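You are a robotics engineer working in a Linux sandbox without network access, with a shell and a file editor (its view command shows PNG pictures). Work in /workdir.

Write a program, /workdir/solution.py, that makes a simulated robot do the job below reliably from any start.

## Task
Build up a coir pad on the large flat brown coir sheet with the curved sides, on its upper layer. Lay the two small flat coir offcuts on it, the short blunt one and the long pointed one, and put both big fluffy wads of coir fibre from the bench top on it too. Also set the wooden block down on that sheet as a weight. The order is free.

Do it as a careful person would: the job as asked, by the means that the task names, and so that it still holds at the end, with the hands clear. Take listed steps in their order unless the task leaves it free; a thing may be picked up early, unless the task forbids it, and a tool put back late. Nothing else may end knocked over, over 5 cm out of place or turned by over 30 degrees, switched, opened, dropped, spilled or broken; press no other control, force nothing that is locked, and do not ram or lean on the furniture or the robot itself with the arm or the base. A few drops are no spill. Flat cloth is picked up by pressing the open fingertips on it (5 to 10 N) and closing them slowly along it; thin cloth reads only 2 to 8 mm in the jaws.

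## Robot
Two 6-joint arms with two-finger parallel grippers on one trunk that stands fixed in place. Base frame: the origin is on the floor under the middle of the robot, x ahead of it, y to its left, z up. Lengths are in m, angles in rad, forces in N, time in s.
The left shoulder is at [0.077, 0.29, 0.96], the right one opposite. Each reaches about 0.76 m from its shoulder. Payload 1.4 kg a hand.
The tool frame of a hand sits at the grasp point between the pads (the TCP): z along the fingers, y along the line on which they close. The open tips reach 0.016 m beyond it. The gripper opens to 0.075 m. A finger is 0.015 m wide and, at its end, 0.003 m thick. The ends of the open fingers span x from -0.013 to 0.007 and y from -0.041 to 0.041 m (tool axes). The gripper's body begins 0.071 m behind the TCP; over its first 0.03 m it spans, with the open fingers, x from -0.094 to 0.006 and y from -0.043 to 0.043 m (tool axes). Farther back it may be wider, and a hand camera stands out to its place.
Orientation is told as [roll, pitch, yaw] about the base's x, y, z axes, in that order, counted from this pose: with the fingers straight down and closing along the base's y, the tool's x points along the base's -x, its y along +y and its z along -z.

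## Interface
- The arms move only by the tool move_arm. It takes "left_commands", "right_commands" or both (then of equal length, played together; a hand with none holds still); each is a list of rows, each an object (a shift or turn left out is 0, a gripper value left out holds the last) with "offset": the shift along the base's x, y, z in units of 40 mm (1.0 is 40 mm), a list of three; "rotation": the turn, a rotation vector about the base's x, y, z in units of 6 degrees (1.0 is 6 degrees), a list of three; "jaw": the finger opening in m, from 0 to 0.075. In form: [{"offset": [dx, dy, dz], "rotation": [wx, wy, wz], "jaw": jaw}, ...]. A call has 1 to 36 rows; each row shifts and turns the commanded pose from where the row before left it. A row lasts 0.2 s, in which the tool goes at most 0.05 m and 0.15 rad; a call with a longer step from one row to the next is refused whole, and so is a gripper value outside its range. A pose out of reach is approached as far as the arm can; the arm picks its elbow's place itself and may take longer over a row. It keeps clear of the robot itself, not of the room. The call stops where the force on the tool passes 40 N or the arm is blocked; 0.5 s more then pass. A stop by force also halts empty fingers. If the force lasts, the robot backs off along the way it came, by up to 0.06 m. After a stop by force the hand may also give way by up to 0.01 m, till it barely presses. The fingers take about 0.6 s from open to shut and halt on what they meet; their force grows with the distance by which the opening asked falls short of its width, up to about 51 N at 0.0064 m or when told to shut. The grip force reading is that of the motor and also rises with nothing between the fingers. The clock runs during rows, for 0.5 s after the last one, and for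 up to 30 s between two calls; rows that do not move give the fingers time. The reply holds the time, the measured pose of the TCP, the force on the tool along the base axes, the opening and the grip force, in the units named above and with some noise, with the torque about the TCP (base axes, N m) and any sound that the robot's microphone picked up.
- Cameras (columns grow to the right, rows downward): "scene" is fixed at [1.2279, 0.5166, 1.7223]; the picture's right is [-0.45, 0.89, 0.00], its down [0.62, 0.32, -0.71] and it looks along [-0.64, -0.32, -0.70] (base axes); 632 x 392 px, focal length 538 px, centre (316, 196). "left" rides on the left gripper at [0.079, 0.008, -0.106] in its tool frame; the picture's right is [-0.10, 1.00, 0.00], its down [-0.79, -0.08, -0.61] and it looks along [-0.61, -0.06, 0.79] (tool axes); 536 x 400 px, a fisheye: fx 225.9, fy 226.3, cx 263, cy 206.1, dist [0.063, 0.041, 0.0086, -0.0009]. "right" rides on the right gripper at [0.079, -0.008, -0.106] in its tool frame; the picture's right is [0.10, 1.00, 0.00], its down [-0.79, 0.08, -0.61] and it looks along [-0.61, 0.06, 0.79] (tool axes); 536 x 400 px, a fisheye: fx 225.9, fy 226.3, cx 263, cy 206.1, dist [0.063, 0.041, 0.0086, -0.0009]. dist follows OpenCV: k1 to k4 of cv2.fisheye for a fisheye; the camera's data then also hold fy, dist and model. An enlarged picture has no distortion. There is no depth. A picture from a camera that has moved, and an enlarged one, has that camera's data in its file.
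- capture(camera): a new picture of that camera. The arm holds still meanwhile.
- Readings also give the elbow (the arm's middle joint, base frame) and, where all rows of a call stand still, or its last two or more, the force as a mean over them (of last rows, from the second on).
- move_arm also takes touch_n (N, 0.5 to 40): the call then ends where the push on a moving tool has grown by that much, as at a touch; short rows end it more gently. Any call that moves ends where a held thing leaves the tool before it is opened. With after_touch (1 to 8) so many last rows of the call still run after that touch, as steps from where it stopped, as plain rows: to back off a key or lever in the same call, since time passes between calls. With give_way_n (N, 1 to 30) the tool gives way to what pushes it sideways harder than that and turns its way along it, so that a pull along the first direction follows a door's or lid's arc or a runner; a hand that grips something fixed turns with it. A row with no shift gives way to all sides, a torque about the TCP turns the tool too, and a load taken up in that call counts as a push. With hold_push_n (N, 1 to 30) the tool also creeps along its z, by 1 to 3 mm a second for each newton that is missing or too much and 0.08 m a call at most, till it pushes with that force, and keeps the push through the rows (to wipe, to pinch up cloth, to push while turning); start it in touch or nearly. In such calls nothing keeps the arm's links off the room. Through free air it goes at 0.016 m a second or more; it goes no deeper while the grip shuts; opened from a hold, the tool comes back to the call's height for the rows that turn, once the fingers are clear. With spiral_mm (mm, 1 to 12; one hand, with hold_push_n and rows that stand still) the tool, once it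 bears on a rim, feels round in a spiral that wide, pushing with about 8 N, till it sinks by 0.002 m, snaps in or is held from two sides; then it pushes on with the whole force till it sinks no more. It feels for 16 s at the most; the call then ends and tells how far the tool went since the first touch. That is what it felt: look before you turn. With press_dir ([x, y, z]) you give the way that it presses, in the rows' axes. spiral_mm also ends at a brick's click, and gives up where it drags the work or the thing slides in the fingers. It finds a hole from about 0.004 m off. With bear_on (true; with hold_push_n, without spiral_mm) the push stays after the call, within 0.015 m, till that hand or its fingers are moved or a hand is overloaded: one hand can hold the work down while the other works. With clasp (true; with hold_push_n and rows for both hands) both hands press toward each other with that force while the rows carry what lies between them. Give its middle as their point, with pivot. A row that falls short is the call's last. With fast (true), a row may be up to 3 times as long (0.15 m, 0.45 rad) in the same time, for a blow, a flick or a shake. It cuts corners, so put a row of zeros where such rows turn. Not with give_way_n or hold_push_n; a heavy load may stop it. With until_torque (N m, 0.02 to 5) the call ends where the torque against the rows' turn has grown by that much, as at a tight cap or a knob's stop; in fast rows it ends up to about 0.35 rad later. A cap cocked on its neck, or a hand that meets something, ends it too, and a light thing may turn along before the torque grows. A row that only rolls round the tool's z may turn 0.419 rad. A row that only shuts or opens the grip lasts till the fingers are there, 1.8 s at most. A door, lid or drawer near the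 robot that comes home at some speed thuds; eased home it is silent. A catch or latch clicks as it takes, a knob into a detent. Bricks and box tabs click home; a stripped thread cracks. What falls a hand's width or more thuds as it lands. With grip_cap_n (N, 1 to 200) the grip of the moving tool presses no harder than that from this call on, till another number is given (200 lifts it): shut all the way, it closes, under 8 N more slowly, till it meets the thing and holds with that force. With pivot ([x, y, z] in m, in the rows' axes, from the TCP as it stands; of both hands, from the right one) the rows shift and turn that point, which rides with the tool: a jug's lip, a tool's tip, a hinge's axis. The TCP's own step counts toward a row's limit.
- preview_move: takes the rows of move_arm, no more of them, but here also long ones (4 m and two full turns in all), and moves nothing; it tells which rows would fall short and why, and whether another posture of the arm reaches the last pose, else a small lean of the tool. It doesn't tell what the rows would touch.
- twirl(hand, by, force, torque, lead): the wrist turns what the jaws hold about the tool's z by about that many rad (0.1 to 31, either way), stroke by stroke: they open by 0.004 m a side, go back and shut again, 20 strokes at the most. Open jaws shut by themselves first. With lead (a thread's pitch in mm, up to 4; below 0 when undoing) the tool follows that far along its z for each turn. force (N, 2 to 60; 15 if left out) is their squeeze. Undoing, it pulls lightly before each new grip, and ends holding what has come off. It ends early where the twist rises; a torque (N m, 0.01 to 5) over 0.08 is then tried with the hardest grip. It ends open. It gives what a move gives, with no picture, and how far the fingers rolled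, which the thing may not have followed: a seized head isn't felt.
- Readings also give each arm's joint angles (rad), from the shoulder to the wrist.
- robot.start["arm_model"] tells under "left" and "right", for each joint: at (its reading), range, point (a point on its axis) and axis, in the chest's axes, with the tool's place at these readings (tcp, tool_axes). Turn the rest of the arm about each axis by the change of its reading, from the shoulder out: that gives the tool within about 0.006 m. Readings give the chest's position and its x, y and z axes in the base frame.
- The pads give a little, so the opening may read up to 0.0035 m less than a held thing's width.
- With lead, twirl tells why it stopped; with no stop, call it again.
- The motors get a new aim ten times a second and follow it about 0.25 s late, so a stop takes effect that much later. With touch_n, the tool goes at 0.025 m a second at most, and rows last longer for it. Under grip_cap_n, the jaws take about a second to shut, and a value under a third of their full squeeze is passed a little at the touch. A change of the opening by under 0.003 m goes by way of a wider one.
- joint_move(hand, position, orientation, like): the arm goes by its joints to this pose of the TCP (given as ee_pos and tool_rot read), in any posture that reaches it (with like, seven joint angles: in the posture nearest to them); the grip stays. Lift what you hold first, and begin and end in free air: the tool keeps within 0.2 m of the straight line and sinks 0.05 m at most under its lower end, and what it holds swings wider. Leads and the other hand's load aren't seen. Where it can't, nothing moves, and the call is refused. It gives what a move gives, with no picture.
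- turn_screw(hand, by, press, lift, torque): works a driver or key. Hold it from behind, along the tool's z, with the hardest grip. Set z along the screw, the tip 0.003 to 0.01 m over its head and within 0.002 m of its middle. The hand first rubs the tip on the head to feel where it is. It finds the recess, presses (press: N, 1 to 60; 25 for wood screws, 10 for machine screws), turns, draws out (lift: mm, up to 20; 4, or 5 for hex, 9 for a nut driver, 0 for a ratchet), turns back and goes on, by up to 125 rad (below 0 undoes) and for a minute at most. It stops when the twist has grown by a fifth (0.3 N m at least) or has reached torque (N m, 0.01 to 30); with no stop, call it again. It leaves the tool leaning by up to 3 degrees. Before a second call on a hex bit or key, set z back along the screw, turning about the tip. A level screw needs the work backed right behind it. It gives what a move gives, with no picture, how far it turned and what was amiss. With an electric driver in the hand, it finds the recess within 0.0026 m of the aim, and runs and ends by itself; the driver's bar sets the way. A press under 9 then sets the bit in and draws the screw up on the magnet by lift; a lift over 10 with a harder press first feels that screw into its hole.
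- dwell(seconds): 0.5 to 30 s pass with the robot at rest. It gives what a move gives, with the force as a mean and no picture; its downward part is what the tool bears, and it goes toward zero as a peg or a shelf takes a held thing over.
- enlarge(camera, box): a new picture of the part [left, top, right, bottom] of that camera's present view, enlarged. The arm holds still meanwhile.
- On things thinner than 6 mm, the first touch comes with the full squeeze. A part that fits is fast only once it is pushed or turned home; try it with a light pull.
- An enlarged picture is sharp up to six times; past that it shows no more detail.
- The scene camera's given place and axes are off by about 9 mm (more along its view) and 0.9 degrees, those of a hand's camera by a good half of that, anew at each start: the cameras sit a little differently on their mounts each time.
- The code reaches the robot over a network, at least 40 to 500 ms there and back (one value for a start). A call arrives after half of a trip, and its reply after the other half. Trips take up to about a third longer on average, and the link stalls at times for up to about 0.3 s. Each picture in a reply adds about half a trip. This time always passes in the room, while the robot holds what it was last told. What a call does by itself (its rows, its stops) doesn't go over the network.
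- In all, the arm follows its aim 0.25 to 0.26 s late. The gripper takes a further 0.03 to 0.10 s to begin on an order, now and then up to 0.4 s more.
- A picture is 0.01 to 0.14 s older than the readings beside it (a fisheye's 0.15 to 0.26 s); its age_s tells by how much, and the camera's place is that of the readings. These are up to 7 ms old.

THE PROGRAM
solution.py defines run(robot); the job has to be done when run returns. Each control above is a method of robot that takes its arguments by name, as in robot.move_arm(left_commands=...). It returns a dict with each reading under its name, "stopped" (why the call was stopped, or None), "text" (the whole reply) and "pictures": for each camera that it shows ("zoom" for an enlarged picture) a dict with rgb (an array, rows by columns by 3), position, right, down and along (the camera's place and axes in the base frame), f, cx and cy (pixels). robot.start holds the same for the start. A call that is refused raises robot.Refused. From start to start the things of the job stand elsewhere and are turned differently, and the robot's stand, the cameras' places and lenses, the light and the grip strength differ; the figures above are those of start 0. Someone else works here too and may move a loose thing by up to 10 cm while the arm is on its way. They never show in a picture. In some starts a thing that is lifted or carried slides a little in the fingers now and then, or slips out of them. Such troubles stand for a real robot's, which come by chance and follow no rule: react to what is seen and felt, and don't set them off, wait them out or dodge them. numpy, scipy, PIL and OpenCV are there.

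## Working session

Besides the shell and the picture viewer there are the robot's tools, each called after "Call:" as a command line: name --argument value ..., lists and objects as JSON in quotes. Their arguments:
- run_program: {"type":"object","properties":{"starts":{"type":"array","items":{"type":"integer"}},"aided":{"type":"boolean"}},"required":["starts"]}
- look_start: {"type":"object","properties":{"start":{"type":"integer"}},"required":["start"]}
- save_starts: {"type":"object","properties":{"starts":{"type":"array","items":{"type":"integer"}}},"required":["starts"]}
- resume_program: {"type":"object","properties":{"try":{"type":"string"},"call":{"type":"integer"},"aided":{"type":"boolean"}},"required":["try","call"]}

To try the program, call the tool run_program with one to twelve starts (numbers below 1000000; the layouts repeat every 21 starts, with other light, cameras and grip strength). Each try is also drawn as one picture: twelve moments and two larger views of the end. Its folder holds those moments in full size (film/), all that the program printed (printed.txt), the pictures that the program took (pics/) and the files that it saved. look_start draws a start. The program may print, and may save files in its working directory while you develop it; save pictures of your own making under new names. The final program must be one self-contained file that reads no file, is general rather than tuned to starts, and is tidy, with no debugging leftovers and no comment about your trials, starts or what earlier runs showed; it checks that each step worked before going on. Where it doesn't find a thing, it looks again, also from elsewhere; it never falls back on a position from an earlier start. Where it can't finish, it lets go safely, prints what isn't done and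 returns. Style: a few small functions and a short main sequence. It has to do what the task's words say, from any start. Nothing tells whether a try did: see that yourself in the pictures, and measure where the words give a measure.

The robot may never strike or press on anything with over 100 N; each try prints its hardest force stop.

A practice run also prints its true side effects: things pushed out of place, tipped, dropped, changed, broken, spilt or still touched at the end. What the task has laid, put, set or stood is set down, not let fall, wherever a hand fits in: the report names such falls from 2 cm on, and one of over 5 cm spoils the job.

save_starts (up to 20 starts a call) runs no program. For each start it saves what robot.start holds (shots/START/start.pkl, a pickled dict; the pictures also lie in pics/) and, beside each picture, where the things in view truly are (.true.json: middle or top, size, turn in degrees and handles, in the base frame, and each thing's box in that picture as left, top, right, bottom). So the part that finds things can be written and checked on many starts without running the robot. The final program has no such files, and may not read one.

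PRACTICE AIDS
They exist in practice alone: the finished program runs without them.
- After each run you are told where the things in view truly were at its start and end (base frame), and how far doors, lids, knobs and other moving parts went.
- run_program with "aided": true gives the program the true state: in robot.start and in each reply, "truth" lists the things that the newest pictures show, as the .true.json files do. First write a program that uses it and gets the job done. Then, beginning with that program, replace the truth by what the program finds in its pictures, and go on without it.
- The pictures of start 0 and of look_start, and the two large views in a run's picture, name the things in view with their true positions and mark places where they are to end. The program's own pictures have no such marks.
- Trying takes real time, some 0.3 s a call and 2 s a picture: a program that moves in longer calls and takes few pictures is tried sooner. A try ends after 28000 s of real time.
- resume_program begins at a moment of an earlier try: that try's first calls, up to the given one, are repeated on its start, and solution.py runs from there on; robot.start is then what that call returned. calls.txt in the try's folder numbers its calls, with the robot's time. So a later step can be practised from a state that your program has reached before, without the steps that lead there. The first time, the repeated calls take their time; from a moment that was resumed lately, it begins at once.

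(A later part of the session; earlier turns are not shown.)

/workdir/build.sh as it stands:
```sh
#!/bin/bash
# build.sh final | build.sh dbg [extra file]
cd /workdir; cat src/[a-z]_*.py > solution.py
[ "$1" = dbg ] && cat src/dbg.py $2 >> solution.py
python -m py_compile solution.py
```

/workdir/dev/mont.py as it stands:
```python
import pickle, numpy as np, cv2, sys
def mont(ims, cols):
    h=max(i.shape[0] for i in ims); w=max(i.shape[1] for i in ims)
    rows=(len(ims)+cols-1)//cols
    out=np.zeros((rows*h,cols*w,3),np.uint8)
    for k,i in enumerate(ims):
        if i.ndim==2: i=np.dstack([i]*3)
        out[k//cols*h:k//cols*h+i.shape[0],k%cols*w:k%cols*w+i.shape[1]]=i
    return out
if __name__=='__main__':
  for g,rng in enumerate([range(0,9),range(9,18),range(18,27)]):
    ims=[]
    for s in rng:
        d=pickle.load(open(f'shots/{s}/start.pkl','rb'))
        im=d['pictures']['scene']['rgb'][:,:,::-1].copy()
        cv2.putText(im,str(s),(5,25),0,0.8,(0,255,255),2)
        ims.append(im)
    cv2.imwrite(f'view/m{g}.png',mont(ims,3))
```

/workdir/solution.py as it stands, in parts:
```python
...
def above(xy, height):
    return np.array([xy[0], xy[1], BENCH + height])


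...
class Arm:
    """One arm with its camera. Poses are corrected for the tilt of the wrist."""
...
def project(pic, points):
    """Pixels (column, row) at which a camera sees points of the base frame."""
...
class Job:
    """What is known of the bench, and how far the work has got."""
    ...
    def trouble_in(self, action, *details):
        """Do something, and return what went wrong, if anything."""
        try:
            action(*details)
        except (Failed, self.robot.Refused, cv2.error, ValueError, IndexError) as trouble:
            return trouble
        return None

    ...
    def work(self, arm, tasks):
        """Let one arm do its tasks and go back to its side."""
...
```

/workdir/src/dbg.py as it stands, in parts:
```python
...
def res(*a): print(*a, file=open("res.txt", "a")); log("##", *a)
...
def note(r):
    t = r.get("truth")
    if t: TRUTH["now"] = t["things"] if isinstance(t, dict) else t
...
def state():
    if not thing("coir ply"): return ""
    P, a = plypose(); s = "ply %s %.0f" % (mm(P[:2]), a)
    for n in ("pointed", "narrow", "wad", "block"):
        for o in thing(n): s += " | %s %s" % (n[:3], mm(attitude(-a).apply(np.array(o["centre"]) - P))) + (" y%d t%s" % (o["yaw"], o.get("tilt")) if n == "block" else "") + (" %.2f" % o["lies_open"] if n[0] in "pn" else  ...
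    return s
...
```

View /workdir/runs/036_start201/film.png

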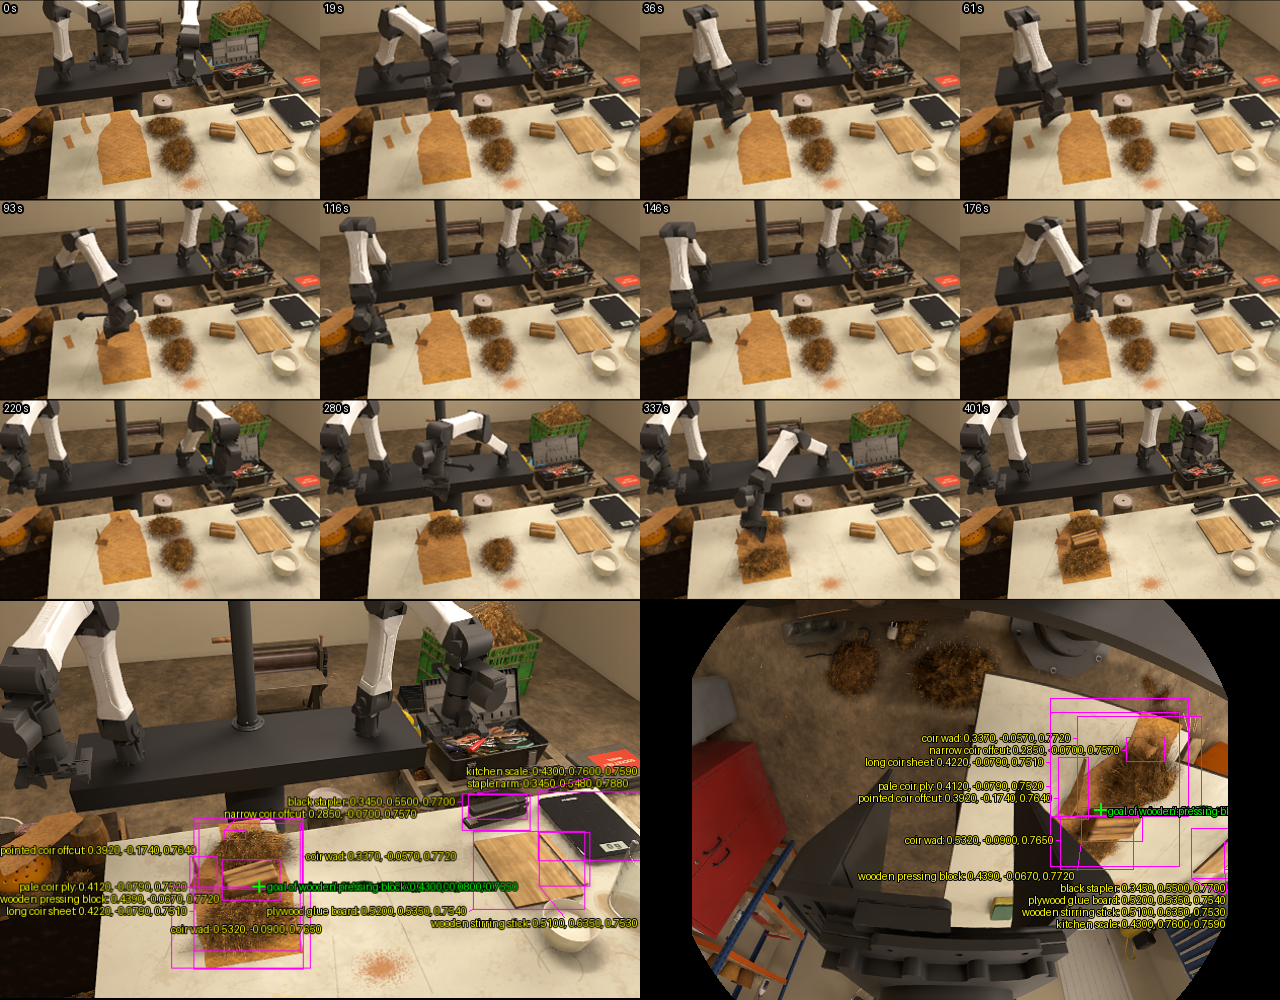

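```bash
cd /workdir && ls runs/036_start201 runs/036_start201/pics | head -120; cat runs/036_start2*/printed.txt; cat dev/t9.py
```

```text
runs/036_start201:
calls.txt
film
film.png
pics
printed.txt
solution.py

runs/036_start201/pics:
000_left.json
000_left.png
000_right.json
000_right.png
000_scene.json
000_scene.png
002_scene.json
002_scene.png
006_right.json
006_right.png
010_right.json
010_right.png
014_right.json
014_right.png
017_right.json
017_right.png
021_right.json
021_right.png
025_right.json
025_right.png
030_right.json
030_right.png
072_right.json
072_right.png
075_right.json
075_right.png
081_right.json
081_right.png
121_right.json
121_right.png
125_right.json
125_right.png
128_right.json
128_right.png
133_left.json
133_left.png
137_left.json
137_left.png
141_left.json
141_left.png
144_left.json
144_left.png
147_left.json
147_left.png
151_left.json
151_left.png
154_left.json
154_left.png
158_left.json
158_left.png
183_left.json
183_left.png
186_left.json
186_left.png
189_left.json
189_left.png
193_left.json
193_left.png
212_left.json
212_left.png
215_left.json
215_left.png
218_left.json
218_left.png
221_left.json
221_left.png
226_left.json
226_left.png
245_left.json
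245_left.png
248_left.json
248_left.png
from off import *
ims=[]
for a in sys.argv[2:]:
    d,*ns=a.split(':')
    for n in ns:
        p=lp('../runs/%s/p%03d.pkl'%(d,int(n))); im=np.ascontiguousarray(p['rgb'][:,:,::-1])
        for side in (-1,1): cv2.circle(im,tuple(project(p,finger_points(p,side,FINGERTIP)).astype(int).tolist()),3,(0,0,255),-1)
        for o in p['truth'] or []:
            if 'own_corners' in o: cv2.polylines(im,[project(p,np.array(o['own_corners'])).astype(np.int32)],True,(0,255,0))
        ims.append(lab(cv2.resize(im,None,fx=.7,fy=.7),d[-7:]+' '+n))
show(ims,int(sys.argv[1]))
```

```bash
cd /workdir && sed -n 25,75p runs/036_start201/calls.txt | cut -c1-220; ls runs/036_start201/film; python - <<'EOF'
import cv2,numpy as np
ims=[cv2.imread(f'runs/036_start201/pics/{n}_right.png') for n in ('030','072','075','121')]
im=np.vstack([np.hstack(ims[:2]),np.hstack(ims[2:])])
cv2.imwrite('/tmp/v1.png',cv2.resize(im,None,fx=1.3,fy=1.3))
EOF
```

```text
25 30.5 s capture
26 31.8 s move_arm
27 32.8 s move_arm
28 33.9 s move_arm
29 34.9 s move_arm
30 35.9 s move_arm
31 38.7 s move_arm
32 39.9 s move_arm
33 41.1 s move_arm
34 42.4 s move_arm
35 43.6 s move_arm
36 44.8 s move_arm
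37 46.1 s move_arm
38 47.3 s move_arm
39 49.1 s move_arm
40 53.3 s move_arm
41 61.1 s move_arm
42 62.5 s move_arm
43 64.3 s move_arm
44 66.7 s move_arm
45 68.5 s move_arm
46 81.5 s move_arm
47 82.9 s move_arm
48 84.5 s move_arm
49 86.0 s move_arm
50 87.2 s move_arm
51 91.3 s move_arm
52 93.3 s move_arm
53 94.7 s move_arm
54 95.9 s move_arm
55 97.7 s move_arm
56 99.0 s dwell
57 99.4 s capture
58 101.9 s move_arm
59 103.2 s dwell
60 103.5 s capture
61 109.0 s move_arm
62 110.1 s move_arm
63 111.2 s move_arm
64 112.5 s dwell
65 112.8 s capture
66 114.5 s move_arm
67 115.7 s move_arm
68 118.5 s move_arm
69 119.7 s move_arm
70 120.8 s move_arm
71 122.1 s move_arm
72 123.3 s move_arm
73 124.6 s move_arm
74 125.8 s move_arm
75 127.0 s move_arm
00_0s.png
01_19s.png
02_36s.png
03_61s.png
04_93s.png
05_116s.png
06_146s.png
07_176s.png
08_220s.png
09_280s.png
10_337s.png
11_401s.png
```

View /tmp/v1.png

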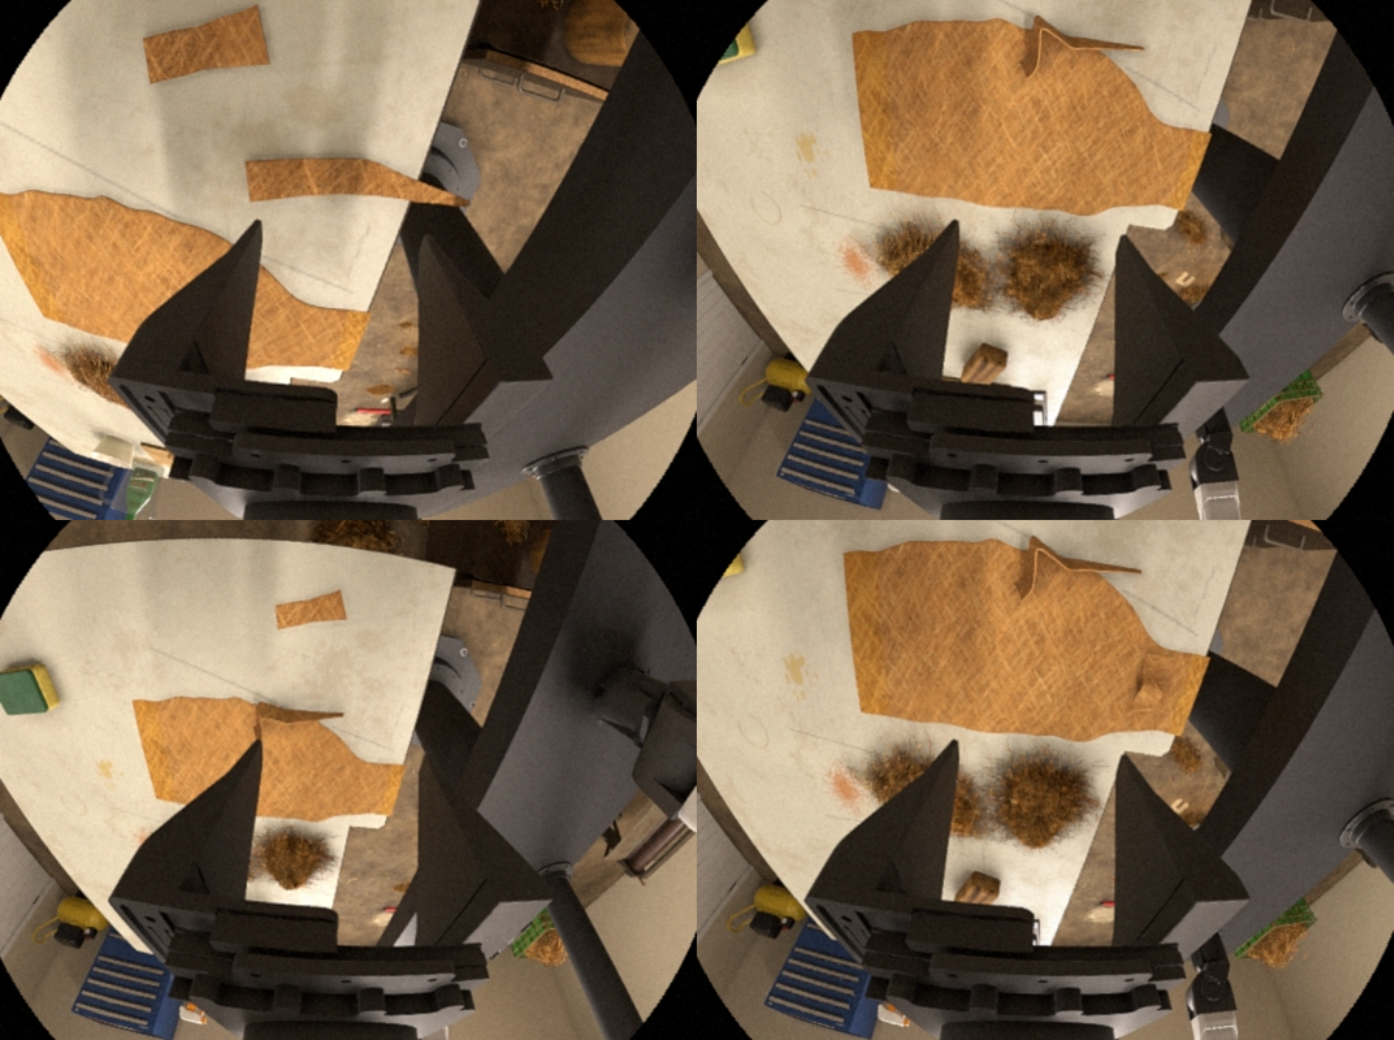

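```bash
cd /workdir && cat src/dbg.py; cat dev/off.py; cat dev/rs.sh dev/lg.sh dev/ed.py; ls dev
```

```text
# ---- development only
import pickle, sys, time
np.set_printoptions(precision=4, suppress=True, linewidth=200)
_LOG = open("log.txt", "w"); TRUTH = {}; _N = [0]
def log(*a): print(*a, file=_LOG, flush=True)
def res(*a): print(*a, file=open("res.txt", "a")); log("##", *a)
def mm(v): return ",".join("%d" % round(x * 1000) for x in np.ravel(v))
def note(r):
    t = r.get("truth")
    if t: TRUTH["now"] = t["things"] if isinstance(t, dict) else t
def thing(n): return [o for o in TRUTH.get("now", []) if n in o["name"]]
def plypose():
    o = [o for o in thing("ply") if "coir" in o["name"]][0]; c = np.array(o["own_corners"])
    return np.array(o["centre"]), heading(c[2] + c[3] - c[0] - c[1]) + 3.4
def brief(arm):
    if not thing("coir ply"): return ""
    P, a = plypose(); near = min([o for n in ("offcut", "wad", "block") for o in thing(n)], key=lambda o: np.linalg.norm((o["centre"] - arm.pos)[:2]))
    low = min(c[2] for c in near["corners"]) if "corners" in near else near["foot_top_z"][0]
    return "\n        ply %s %.0f | %s %s low %s %s" % (mm(P[:2]), a, near["name"][:8], mm(near["centre"]), mm(low), near.get("tilt", ""))
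_play = Arm.play
def _play2(self, rows, **k):
    _play(self, rows, **k); r = self.reading; note(r); h = self.side
    who = "<".join(sys._getframe(i).f_code.co_name for i in (2, 3, 4))
    log(h[0], who, len(rows), "t", r["time_s"], mm(self.pos), np.round(self.rot.as_euler("ZXY", degrees=True), 1), "F", r[h + "_wrist_force"], "M", r[h + "_moment"], "g", r[h + "_finger_gap"], r[h + "_grasp_force"], (r["stopped"] or "")[:90], "REACH" if "out of reach" in r["text"] else "", brief(self))
Arm.play = _play2
_picture = Arm.picture
def _picture2(self):
    p = _picture(self); _N[0] += 1
    who = "<".join(sys._getframe(i).f_code.co_name for i in (1, 2, 3))
    q = dict(p); q["rgb"] = cv2.imencode(".png", p["rgb"])[1]; q["truth"] = TRUTH.get("now"); q["who"] = who; q["side"] = self.side
    pickle.dump(q, open("p%03d.pkl" % _N[0], "wb")); log("picture", _N[0], who)
    return p
Arm.picture = _picture2
def state():
    if not thing("coir ply"): return ""
    P, a = plypose(); s = "ply %s %.0f" % (mm(P[:2]), a)
    for n in ("pointed", "narrow", "wad", "block"):
        for o in thing(n): s += " | %s %s" % (n[:3], mm(attitude(-a).apply(np.array(o["centre"]) - P))) + (" y%d t%s" % (o["yaw"], o.get("tilt")) if n == "block" else "") + (" %.2f" % o["lies_open"] if n[0] in "pn" else "")
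    return s
_Finit = Failed.__init__
def _Finit2(self, *a): _Finit(self, *a); res("   FAILED p%d" % _N[0], "<".join(sys._getframe(i).f_code.co_name for i in (2, 3, 4, 5, 6)), str(a[0])[:100])
Failed.__init__ = _Finit2
_gb = Job.get_bearings
def _gb2(self, arm): _gb(self, arm); res("   calib", arm.side, "mount", mm(arm.mount), "sag", np.round(np.degrees(arm.sag), 1), "lift", mm(arm.lift))
Job.get_bearings = _gb2
_attempt = Job.attempt; SKIP = []
def _attempt2(self, arm, step, check):
    name = step.__name__ + str(self.number)
    if any(k in name for k in SKIP): return
    r = _attempt(self, arm, step, check); res(name, "tries", self.tries + 1, "t", arm.reading["time_s"], "p%d" % _N[0], state()); return r
Job.attempt = _attempt2
_grip = Arm.grip
def _grip2(self, *a): _grip(self, *a); res("   grip", self.gap, mm(self.pos), np.round(self.rot.as_euler("ZXY", degrees=True)))
Arm.grip = _grip2
_release = Arm.release
def _release2(self, *a):
    if self.load: res("   release", self.gap, mm(self.pos), np.round(self.rot.as_euler("ZXY", degrees=True)))
    _release(self, *a)
Arm.release = _release2
import glob,pickle,cv2,numpy as np,sys
from mont import mont
for _f in sorted(glob.glob('/workdir/src/[a-z]_*.py')): exec(compile(open(_f).read(),_f,'exec'))
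np.set_printoptions(precision=3,suppress=True,linewidth=200)
def lp(f):
    p=pickle.load(open(f,'rb')); p['rgb']=cv2.imdecode(p['rgb'],1); p['file']=f; return p
def pics(d): return [lp(f) for f in sorted(glob.glob(d+'/p[0-9]*.pkl'))]
def runs(n): return sorted(glob.glob('/workdir/runs/%s_*'%n),key=lambda d:int(d.split('start')[-1]))
def th(p,n): return [o for o in p['truth'] if n in o['name']]
def tc(p,n,i=0): return np.array(th(p,n)[i]['centre'][:2])
def mm(v): return ",".join("%d" % round(x * 1000) for x in np.ravel(v))
def img(v):
    im=np.clip(v.rgb[:,:,::-1]*220,0,255).astype(np.uint8); im[~v.seen]=im[~v.seen]//2+np.uint8([80,0,0]); return np.ascontiguousarray(im)
def gray(a,lo,hi): return cv2.applyColorMap(np.clip((a-lo)/(hi-lo)*255,0,255).astype(np.uint8),cv2.COLORMAP_JET)
def draw(im,v,xy,col=(0,255,0)): cv2.polylines(im,[np.round(v.cells(np.array(xy)[:,:2])).astype(np.int32)],True,col)
def lab(im,t): cv2.putText(im,str(t),(3,14),0,0.5,(0,255,255),1); return im
def show(ims,c): cv2.imwrite('/workdir/view/t.png',mont(ims,c))
def bear(p): return heading(p['hand'][0][:2]-[0.06,0.3 if p['side']=='left' else -0.3])
def fix(p,sag,mount):
    q=dict(p); pos,ax,g=p['hand']; T=Rot.from_rotvec(attitude(bear(p)).apply(sag)); ax=T.as_matrix()@ax
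    q['position']=pos+T.apply(p['position']-pos)+ax@mount
    for k in('right','down','along'): q[k]=T.apply(p[k])
    q['hand']=pos,ax,g; return q
#!/bin/bash
for d in /workdir/runs/$1_*; do echo "== ${d##*/}: tries $(grep -o 'tries [0-9]*' $d/res.txt | cut -d' ' -f2 | tr '\n' ' ')"; grep FAILED $d/res.txt | grep -v "check_" | sed 's/<trouble_in.*_attempt2//; s/<trouble_in[^ ]*//' | cut -c1-150 | head -12; tail -1 $d/res.txt | sed 's/.* ply/   ply/'; done
#!/bin/bash
# lg.sh dir from to
sed -n "/$2/,/$3/p" $1/log.txt | python -c "
import sys,re
t=sys.stdin.read().replace('\n        ',' || ').replace('_play2<','')
t=re.sub(r' M \[[^\]]*\]','',t); t=re.sub(r' +',' ',t)
print(t)"
import re
def sub(f,a,b):
    f='/workdir/src/'+f; s=open(f).read(); assert s.count(a)==1,(f,a,s.count(a)); open(f,'w').write(s.replace(a,b))
def fn(f,name,new):
    f='/workdir/src/'+f; s=open(f).read()
    i=s.index('\ndef %s('%name)+1; j=re.search(r'\n\n\n(?=\S)|\n*\Z',s[i:]).start()+i
    open(f,'w').write(s[:i]+new.strip('\n')+s[j:])
base.py
cu.py
ed.py
ev.py
evo.py
geo.py
lg.sh
mont.py
off.py
pinch.py
plot.py
pm.py
pnp.py
recal.py
rs.sh
sfm.py
skip.py
t.py
t1.py
t10.py
t11.py
t12.py
t13.py
t14.py
t15.py
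t16.py
t17.py
t2.py
t3.py
t4.py
t5.py
t6.py
t7.py
t8.py
t9.py
tipoff.py
x1.py
x2.py
x3.py
x4.py
x5.py
x6.py
```

```bash
cd /workdir && cp solution.py /workdir/dev/final_v1.py && cat dev/skip.py; for f in dev/x*.py; do echo "--- $f"; head -12 $f; done; cat > dev/x7.py <<'EOF'

def snap(arm, tag):
    p = arm.robot.enlarge(camera="scene", box=box_round(arm))["pictures"]["zoom"]
    q = arm.robot.capture(camera=arm.side); note(q); q = q["pictures"][arm.side]
    _S[0] += 1
    a = cv2.resize(np.ascontiguousarray(p["rgb"]), (536, 400))
    cv2.imwrite("s%02d_%s.png" % (_S[0], tag), np.vstack([a, q["rgb"]])[:, :, ::-1])
_S = [0]
def box_round(arm):
    c = project(arm.robot.start["pictures"]["scene"], above(arm.pos, 0.03))
    return [int(c[0] - 48), int(c[1] - 36), int(c[0] + 48), int(c[1] + 36)]
_rel3 = Arm.release
def _rel4(self, *a):
    if SNAP: snap(self, "held")
    _rel3(self, *a)
    if SNAP: snap(self, "released")
Arm.release = _rel4
_pat = pat
def pat(arm, *a):
    res("   before pat", state())
    if SNAP: snap(arm, "risen")
    _pat(arm, *a)
    if SNAP: snap(arm, "patted")
SNAP = False
def run(robot):
    left, right, job = Arm(robot, "left"), Arm(robot, "right"), Job(robot)
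    job.trouble_in(left.park)
    job.work(right, [("the first offcut", 1, lay_offcut, check_offcut),
                     ("the second offcut", 2, lay_offcut, check_offcut)])
EOF
./build.sh dbg dev/x7.py
```

```text
SKIP+=["offcut","block"]
--- dev/x1.py
def run(robot):
    note(robot.start)
    L,arm=Arm(robot,'left'),Arm(robot,'right')
    L.park()
    sheet=first_sight(robot,arm); calibrate(arm,sheet); sheet,_=view_sheet(arm,sheet)
    P=np.array(thing('ply')[0]['centre']); res('cal',mm(arm.mount),np.degrees(arm.sag).round(1),mm(arm.lift),mm(sheet.xy-P[:2]),round(sheet.angle,1))
    strips=find_offcuts(arm.look(sheet.xy+[-0.07,-0.19],90,0.22),sheet.xy+[0,-0.2],0.35)
    k=int(robot.start['left_ee_pos'][0]*1e4)
    for n,strip in enumerate(sorted(strips,key=is_pointed,reverse=True)):
        ENDGAP[0]=(0,0.008,0.014)[(k+n)%3]
        name='pointed' if is_pointed(strip) else 'narrow'
        place=Pose(world(sheet,[0.01,-0.05]),-15) if is_pointed(strip) else Pose(world(sheet,[-0.09,0.0]),wrap(pinch_line(strip).angle+25))
--- dev/x2.py
CONF=[(0,0.004,0.064),(25,0,0.064),(25,0.004,0.064),(0,0,0.075),(12,0.003,0.075)]
def pinch2(arm,line,yaw,opening,pitch,off,name):
    rot=attitude(yaw,pitch,3)
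    tip=tool_axes(rot)@[0.002,0,0.016]
    xy=line.xy+turned([-off,0],yaw)
    arm.move(above(xy,0.045)-tip,rot,jaw=opening,within=0.02)
    arm.move(above(xy,0.014)-tip,rot,within=0.002)
    arm.press(7,[{}]*10)
    level_fingertips(arm,7)
    arm.picture(); out=[]
    c0=np.array(thing(name)[0]['centre'])
    hand=Pose(line.xy,yaw)
--- dev/x3.py
def pinch3(arm,xy,yaw,opening,pitch,push,name,steps=4,n=4):
    rot=attitude(yaw,pitch,3)
    tip=tool_axes(rot)@[0.002,0,0.016]
    arm.travel(above(xy,0.045)-tip,rot,jaw=opening,within=0.02)
    arm.move(above(xy,0.014)-tip,rot,within=0.002)
    arm.press(7,[{}]*10)
    level_fingertips(arm,7)
    arm.picture(); out=[]
    c0=np.array(thing(name)[0]['centre'])
    hand=Pose(xy,yaw)
    at=lambda:mm(local(hand,(arm.pos+tool_axes(arm.rot)@[0.002,0,0.016])[:2]))
    out.append('at '+at())
--- dev/x4.py
def trial(arm,line,yaw,opening,off,push,name):
    rot=attitude(yaw,0,3)
    xy=line.xy+turned([off,0],yaw)
    arm.move(above(xy,0.06),rot,jaw=opening,within=0.02)
    arm.move(above(xy,0.03),rot,within=0.002)
    arm.press(7,[{}]*10)
    level_fingertips(arm,7)
    arm.press(push,[{}]*5)
    arm.picture(); n=_N[0]; out=[]; g=opening
    while g>0.03:
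        arm.press(push,jaw_rows(g,g-0.006,2)); g-=0.006; o=thing(name)[0]
        out.append('%s:%s'%(mm(arm.gap),mm(o['top_z']-BENCH))+('!' if arm.reading['stopped'] else ''))
--- dev/x5.py
OUT=[];NAME=['']
def dbg(arm,i):
    o=thing(NAME[0])[0]
    if i<2: arm.picture()
    OUT.append('p%d g%s h%s%s'%(_N[0],mm(arm.gap),mm(o['top_z']-BENCH),'!' if arm.reading['stopped'] else ''))
def run(robot):
    note(robot.start)
    L,arm=Arm(robot,'left'),Arm(robot,'right')
    L.park()
    sheet=first_sight(robot,arm); calibrate(arm,sheet); sheet,_=view_sheet(arm,sheet)
    P=np.array(thing('ply')[0]['centre'])
    strips=find_offcuts(arm.look(sheet.xy+[-0.07,-0.19],90,0.22),sheet.xy+[0,-0.2],0.3,sheet)
--- dev/x6.py

SKIP += ["wad", "block", "pad"]
_lay = lay_offcut
def lay_offcut(arm, job):
    keep = {}
    rel = arm.release
    def r2(*a): keep["p"] = arm.pos.copy(), arm.rot; rel(*a)
    arm.release = r2
    try: _lay(arm, job)
    finally: del arm.release
    res("before pat", state())
    pos, rot = keep["p"]
```

Call:
run_program --starts '[201,207,204]' --aided true

```text
start 201: the program ran to its end; ended at 168 s after 102 calls; force stops 0; side effects: none; picture: runs/037_start201/film.png
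truly, at the start (base frame, m): narrow coir offcut middle [0.38, -0.3, 0.751], its own corners [[0.338, -0.296, 0.751], [0.35, -0.327, 0.751], [0.418, -0.303, 0.751], [0.414, -0.276, 0.751]], 100% lying open; pale coir ply middle [0.415, -0.079, 0.752], its own corners [[0.246, -0.015, 0.752], [0.249, -0.114, 0.752], [0.582, -0.176, 0.752], [0.587, 0.007, 0.752]], 100% lying open; pointed coir offcut middle [0.267, -0.232, 0.751], its own corners [[0.189, -0.234, 0.751], [0.189, -0.24, 0.751], [0.347, -0.233, 0.751], [0.342, -0.204, 0.751]], 100% lying open; coir wad middle [0.383, 0.113, 0.77]; coir wad middle [0.551, 0.132, 0.763]; wooden pressing block middle [0.477, 0.357, 0.77], turned -114.0 degrees; long coir sheet middle [0.425, -0.079, 0.751], its own corners [[0.226, -0.014, 0.751], [0.228, -0.114, 0.751], [0.622, -0.176, 0.751], [0.629, 0.004, 0.751]], 100% lying open; stapler arm middle [0.345, 0.548, 0.788], turned to -0.0 degrees (shut 0.0, open 5.0); black stapler middle [0.345, 0.55, 0.77], turned -82.0 degrees; plywood glue board middle [0.52, 0.535, 0.754], turned -90.0 degrees
truly, at the end (base frame, m): narrow coir offcut middle [0.282, -0.076, 0.757], its own corners [[0.265, -0.111, 0.755], [0.298, -0.111, 0.755], [0.298, -0.044, 0.754], [0.271, -0.039, 0.755]], 100% lying open; pale coir ply middle [0.412, -0.08, 0.752], its own corners [[0.243, -0.017, 0.752], [0.246, -0.116, 0.752], [0.579, -0.177, 0.752], [0.584, 0.007, 0.752]], 100% lying open; pointed coir offcut middle [0.395, -0.122, 0.757], its own corners [[0.33, -0.085, 0.755], [0.326, -0.09, 0.755], [0.458, -0.162, 0.756], [0.469, -0.134, 0.755]], 100% lying open; coir wad middle [0.383, 0.113, 0.77]; coir wad middle [0.551, 0.132, 0.763]; wooden pressing block middle [0.477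, 0.357, 0.77], turned -114.0 degrees; stapler arm middle [0.345, 0.548, 0.788], turned to -0.0 degrees (shut 0.0, open 5.0); black stapler middle [0.345, 0.55, 0.77], turned -82.0 degrees; plywood glue board middle [0.52, 0.535, 0.754], turned -90.0 degrees; wooden stirring stick middle [0.51, 0.635, 0.753], turned 2.0 degrees; long coir sheet middle [0.422, -0.08, 0.751], its own corners [[0.223, -0.017, 0.751], [0.225, -0.117, 0.751], [0.619, -0.177, 0.751], [0.625, 0.004, 0.751]], 100% lying open; kitchen scale middle [0.43, 0.76, 0.759], turned 90.0 degrees
truly, parts that move: stapler arm turns from 0 (shut) to 5 (open) degrees: -0 at the start, -0 to -0 on the way, -0 at the end

start 207: the program ran to its end; ended at 186 s after 124 calls; force stops 0; side effects: none; picture: runs/037_start207/film.png
truly, at the start (base frame, m): narrow coir offcut middle [0.43, -0.25, 0.751], its own corners [[0.388, -0.246, 0.751], [0.4, -0.277, 0.751], [0.468, -0.253, 0.751], [0.464, -0.226, 0.751]], 100% lying open; pale coir ply middle [0.465, -0.029, 0.752], its own corners [[0.296, 0.035, 0.752], [0.299, -0.064, 0.752], [0.632, -0.126, 0.752], [0.637, 0.057, 0.752]], 100% lying open; pointed coir offcut middle [0.317, -0.182, 0.751], its own corners [[0.239, -0.184, 0.751], [0.239, -0.19, 0.751], [0.397, -0.183, 0.751], [0.392, -0.154, 0.751]], 100% lying open; coir wad middle [0.433, 0.163, 0.77]; coir wad middle [0.601, 0.182, 0.763]; wooden pressing block middle [0.449, 0.395, 0.77], turned -57.0 degrees; long coir sheet middle [0.475, -0.029, 0.751], its own corners [[0.276, 0.036, 0.751], [0.278, -0.064, 0.751], [0.672, -0.126, 0.751], [0.679, 0.054, 0.751]], 100% lying open; stapler arm middle [0.395, 0.598, 0.788], turned to -0.0 degrees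 (shut 0.0, open 5.0); black stapler middle [0.395, 0.6, 0.77], turned -82.0 degrees; plywood glue board middle [0.57, 0.585, 0.754], turned -90.0 degrees
truly, at the end (base frame, m): narrow coir offcut middle [0.32, -0.01, 0.756], its own corners [[0.316, -0.05, 0.753], [0.346, -0.038, 0.758], [0.325, 0.027, 0.753], [0.298, 0.024, 0.753]], 100% lying open; pale coir ply middle [0.464, -0.029, 0.752], its own corners [[0.296, 0.035, 0.752], [0.298, -0.064, 0.752], [0.63, -0.128, 0.752], [0.637, 0.056, 0.752]], 100% lying open; pointed coir offcut middle [0.447, -0.079, 0.758], its own corners [[0.378, -0.051, 0.759], [0.375, -0.056, 0.759], [0.514, -0.11, 0.755], [0.521, -0.081, 0.754]], 100% lying open; coir wad middle [0.433, 0.163, 0.77]; coir wad middle [0.601, 0.182, 0.763]; wooden pressing block middle [0.449, 0.395, 0.77], turned -57.0 degrees; stapler arm middle [0.395, 0.598, 0.788], turned to -0.0 degrees (shut 0.0, open 5.0); black stapler middle [0.395, 0.6, 0.77], turned -82.0 degrees; plywood glue board middle [0.57, 0.585, 0.754], turned -90.0 degrees
truly, parts that move: stapler arm turns from 0 (shut) to 5 (open) degrees: -0 at the start, -0 to -0 on the way, -0 at the end

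start 204: the program ran to its end; ended at 207 s after 140 calls; force stops 0; side effects: none; picture: runs/037_start204/film.png
truly, at the start (base frame, m): narrow coir offcut middle [0.38, -0.3, 0.751], its own corners [[0.338, -0.296, 0.751], [0.35, -0.327, 0.751], [0.418, -0.303, 0.751], [0.414, -0.276, 0.751]], 100% lying open; pale coir ply middle [0.415, -0.079, 0.752], its own corners [[0.246, -0.015, 0.752], [0.249, -0.114, 0.752], [0.582, -0.176, 0.752], [0.587, 0.007, 0.752]], 100% lying open; pointed coir offcut middle [0.267, -0.232, 0.751], its own corners [[0.189, -0.234, 0.751], [0.189, -0.24, 0.751], [0.347, -0.233, 0.751], [0.342, -0.204, 0.751]], 100% lying open; coir wad middle [0.383, 0.113, 0.77]; coir wad middle [0.551, 0.132, 0.763]; wooden pressing block middle [0.591, 0.273, 0.77], turned 85.0 degrees; long coir sheet middle [0.425, -0.079, 0.751], its own corners [[0.226, -0.014, 0.751], [0.228, -0.114, 0.751], [0.622, -0.176, 0.751], [0.629, 0.004, 0.751]], 100% lying open; stapler arm middle [0.345, 0.548, 0.788], turned to -0.0 degrees (shut 0.0, open 5.0); black stapler middle [0.345, 0.55, 0.77], turned -82.0 degrees; plywood glue board middle [0.52, 0.535, 0.754], turned -90.0 degrees
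truly, at the end (base frame, m): narrow coir offcut middle [0.284, -0.064, 0.757], its own corners [[0.272, -0.102, 0.755], [0.305, -0.096, 0.755], [0.294, -0.03, 0.755], [0.267, -0.03, 0.756]], 100% lying open; pale coir ply middle [0.414, -0.079, 0.752], its own corners [[0.246, -0.015, 0.752], [0.248, -0.114, 0.752], [0.581, -0.177, 0.752], [0.587, 0.007, 0.752]], 100% lying open; pointed coir offcut middle [0.398, -0.119, 0.758], its own corners [[0.33, -0.087, 0.759], [0.327, -0.092, 0.759], [0.463, -0.154, 0.755], [0.472, -0.125, 0.754]], 100% lying open; coir wad middle [0.383, 0.113, 0.77]; coir wad middle [0.551, 0.132, 0.763]; wooden pressing block middle [0.591, 0.273, 0.77], turned 85.0 degrees; stapler arm middle [0.345, 0.548, 0.788], turned to -0.0 degrees (shut 0.0, open 5.0); black stapler middle [0.345, 0.55, 0.77], turned -82.0 degrees; plywood glue board middle [0.52, 0.535, 0.754], turned -90.0 degrees; wooden stirring stick middle [0.51, 0.635, 0.753], turned 2.0 degrees; long coir sheet middle [0.425, -0.079, 0.751], its own corners [[0.226, -0.014, 0.751], [0.227, -0.114, 0.751], [0.621, -0.177, 0.751], [0.629, 0.003, 0.751]], 100% lying open; kitchen scale middle [0.43, 0.76, 0.759], turned 90.0 degrees
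truly, parts that move: stapler arm turns from 0 (shut) to 5 (open) degrees: -0 at the start, -0 to -0 on the way, -0 at the end
```

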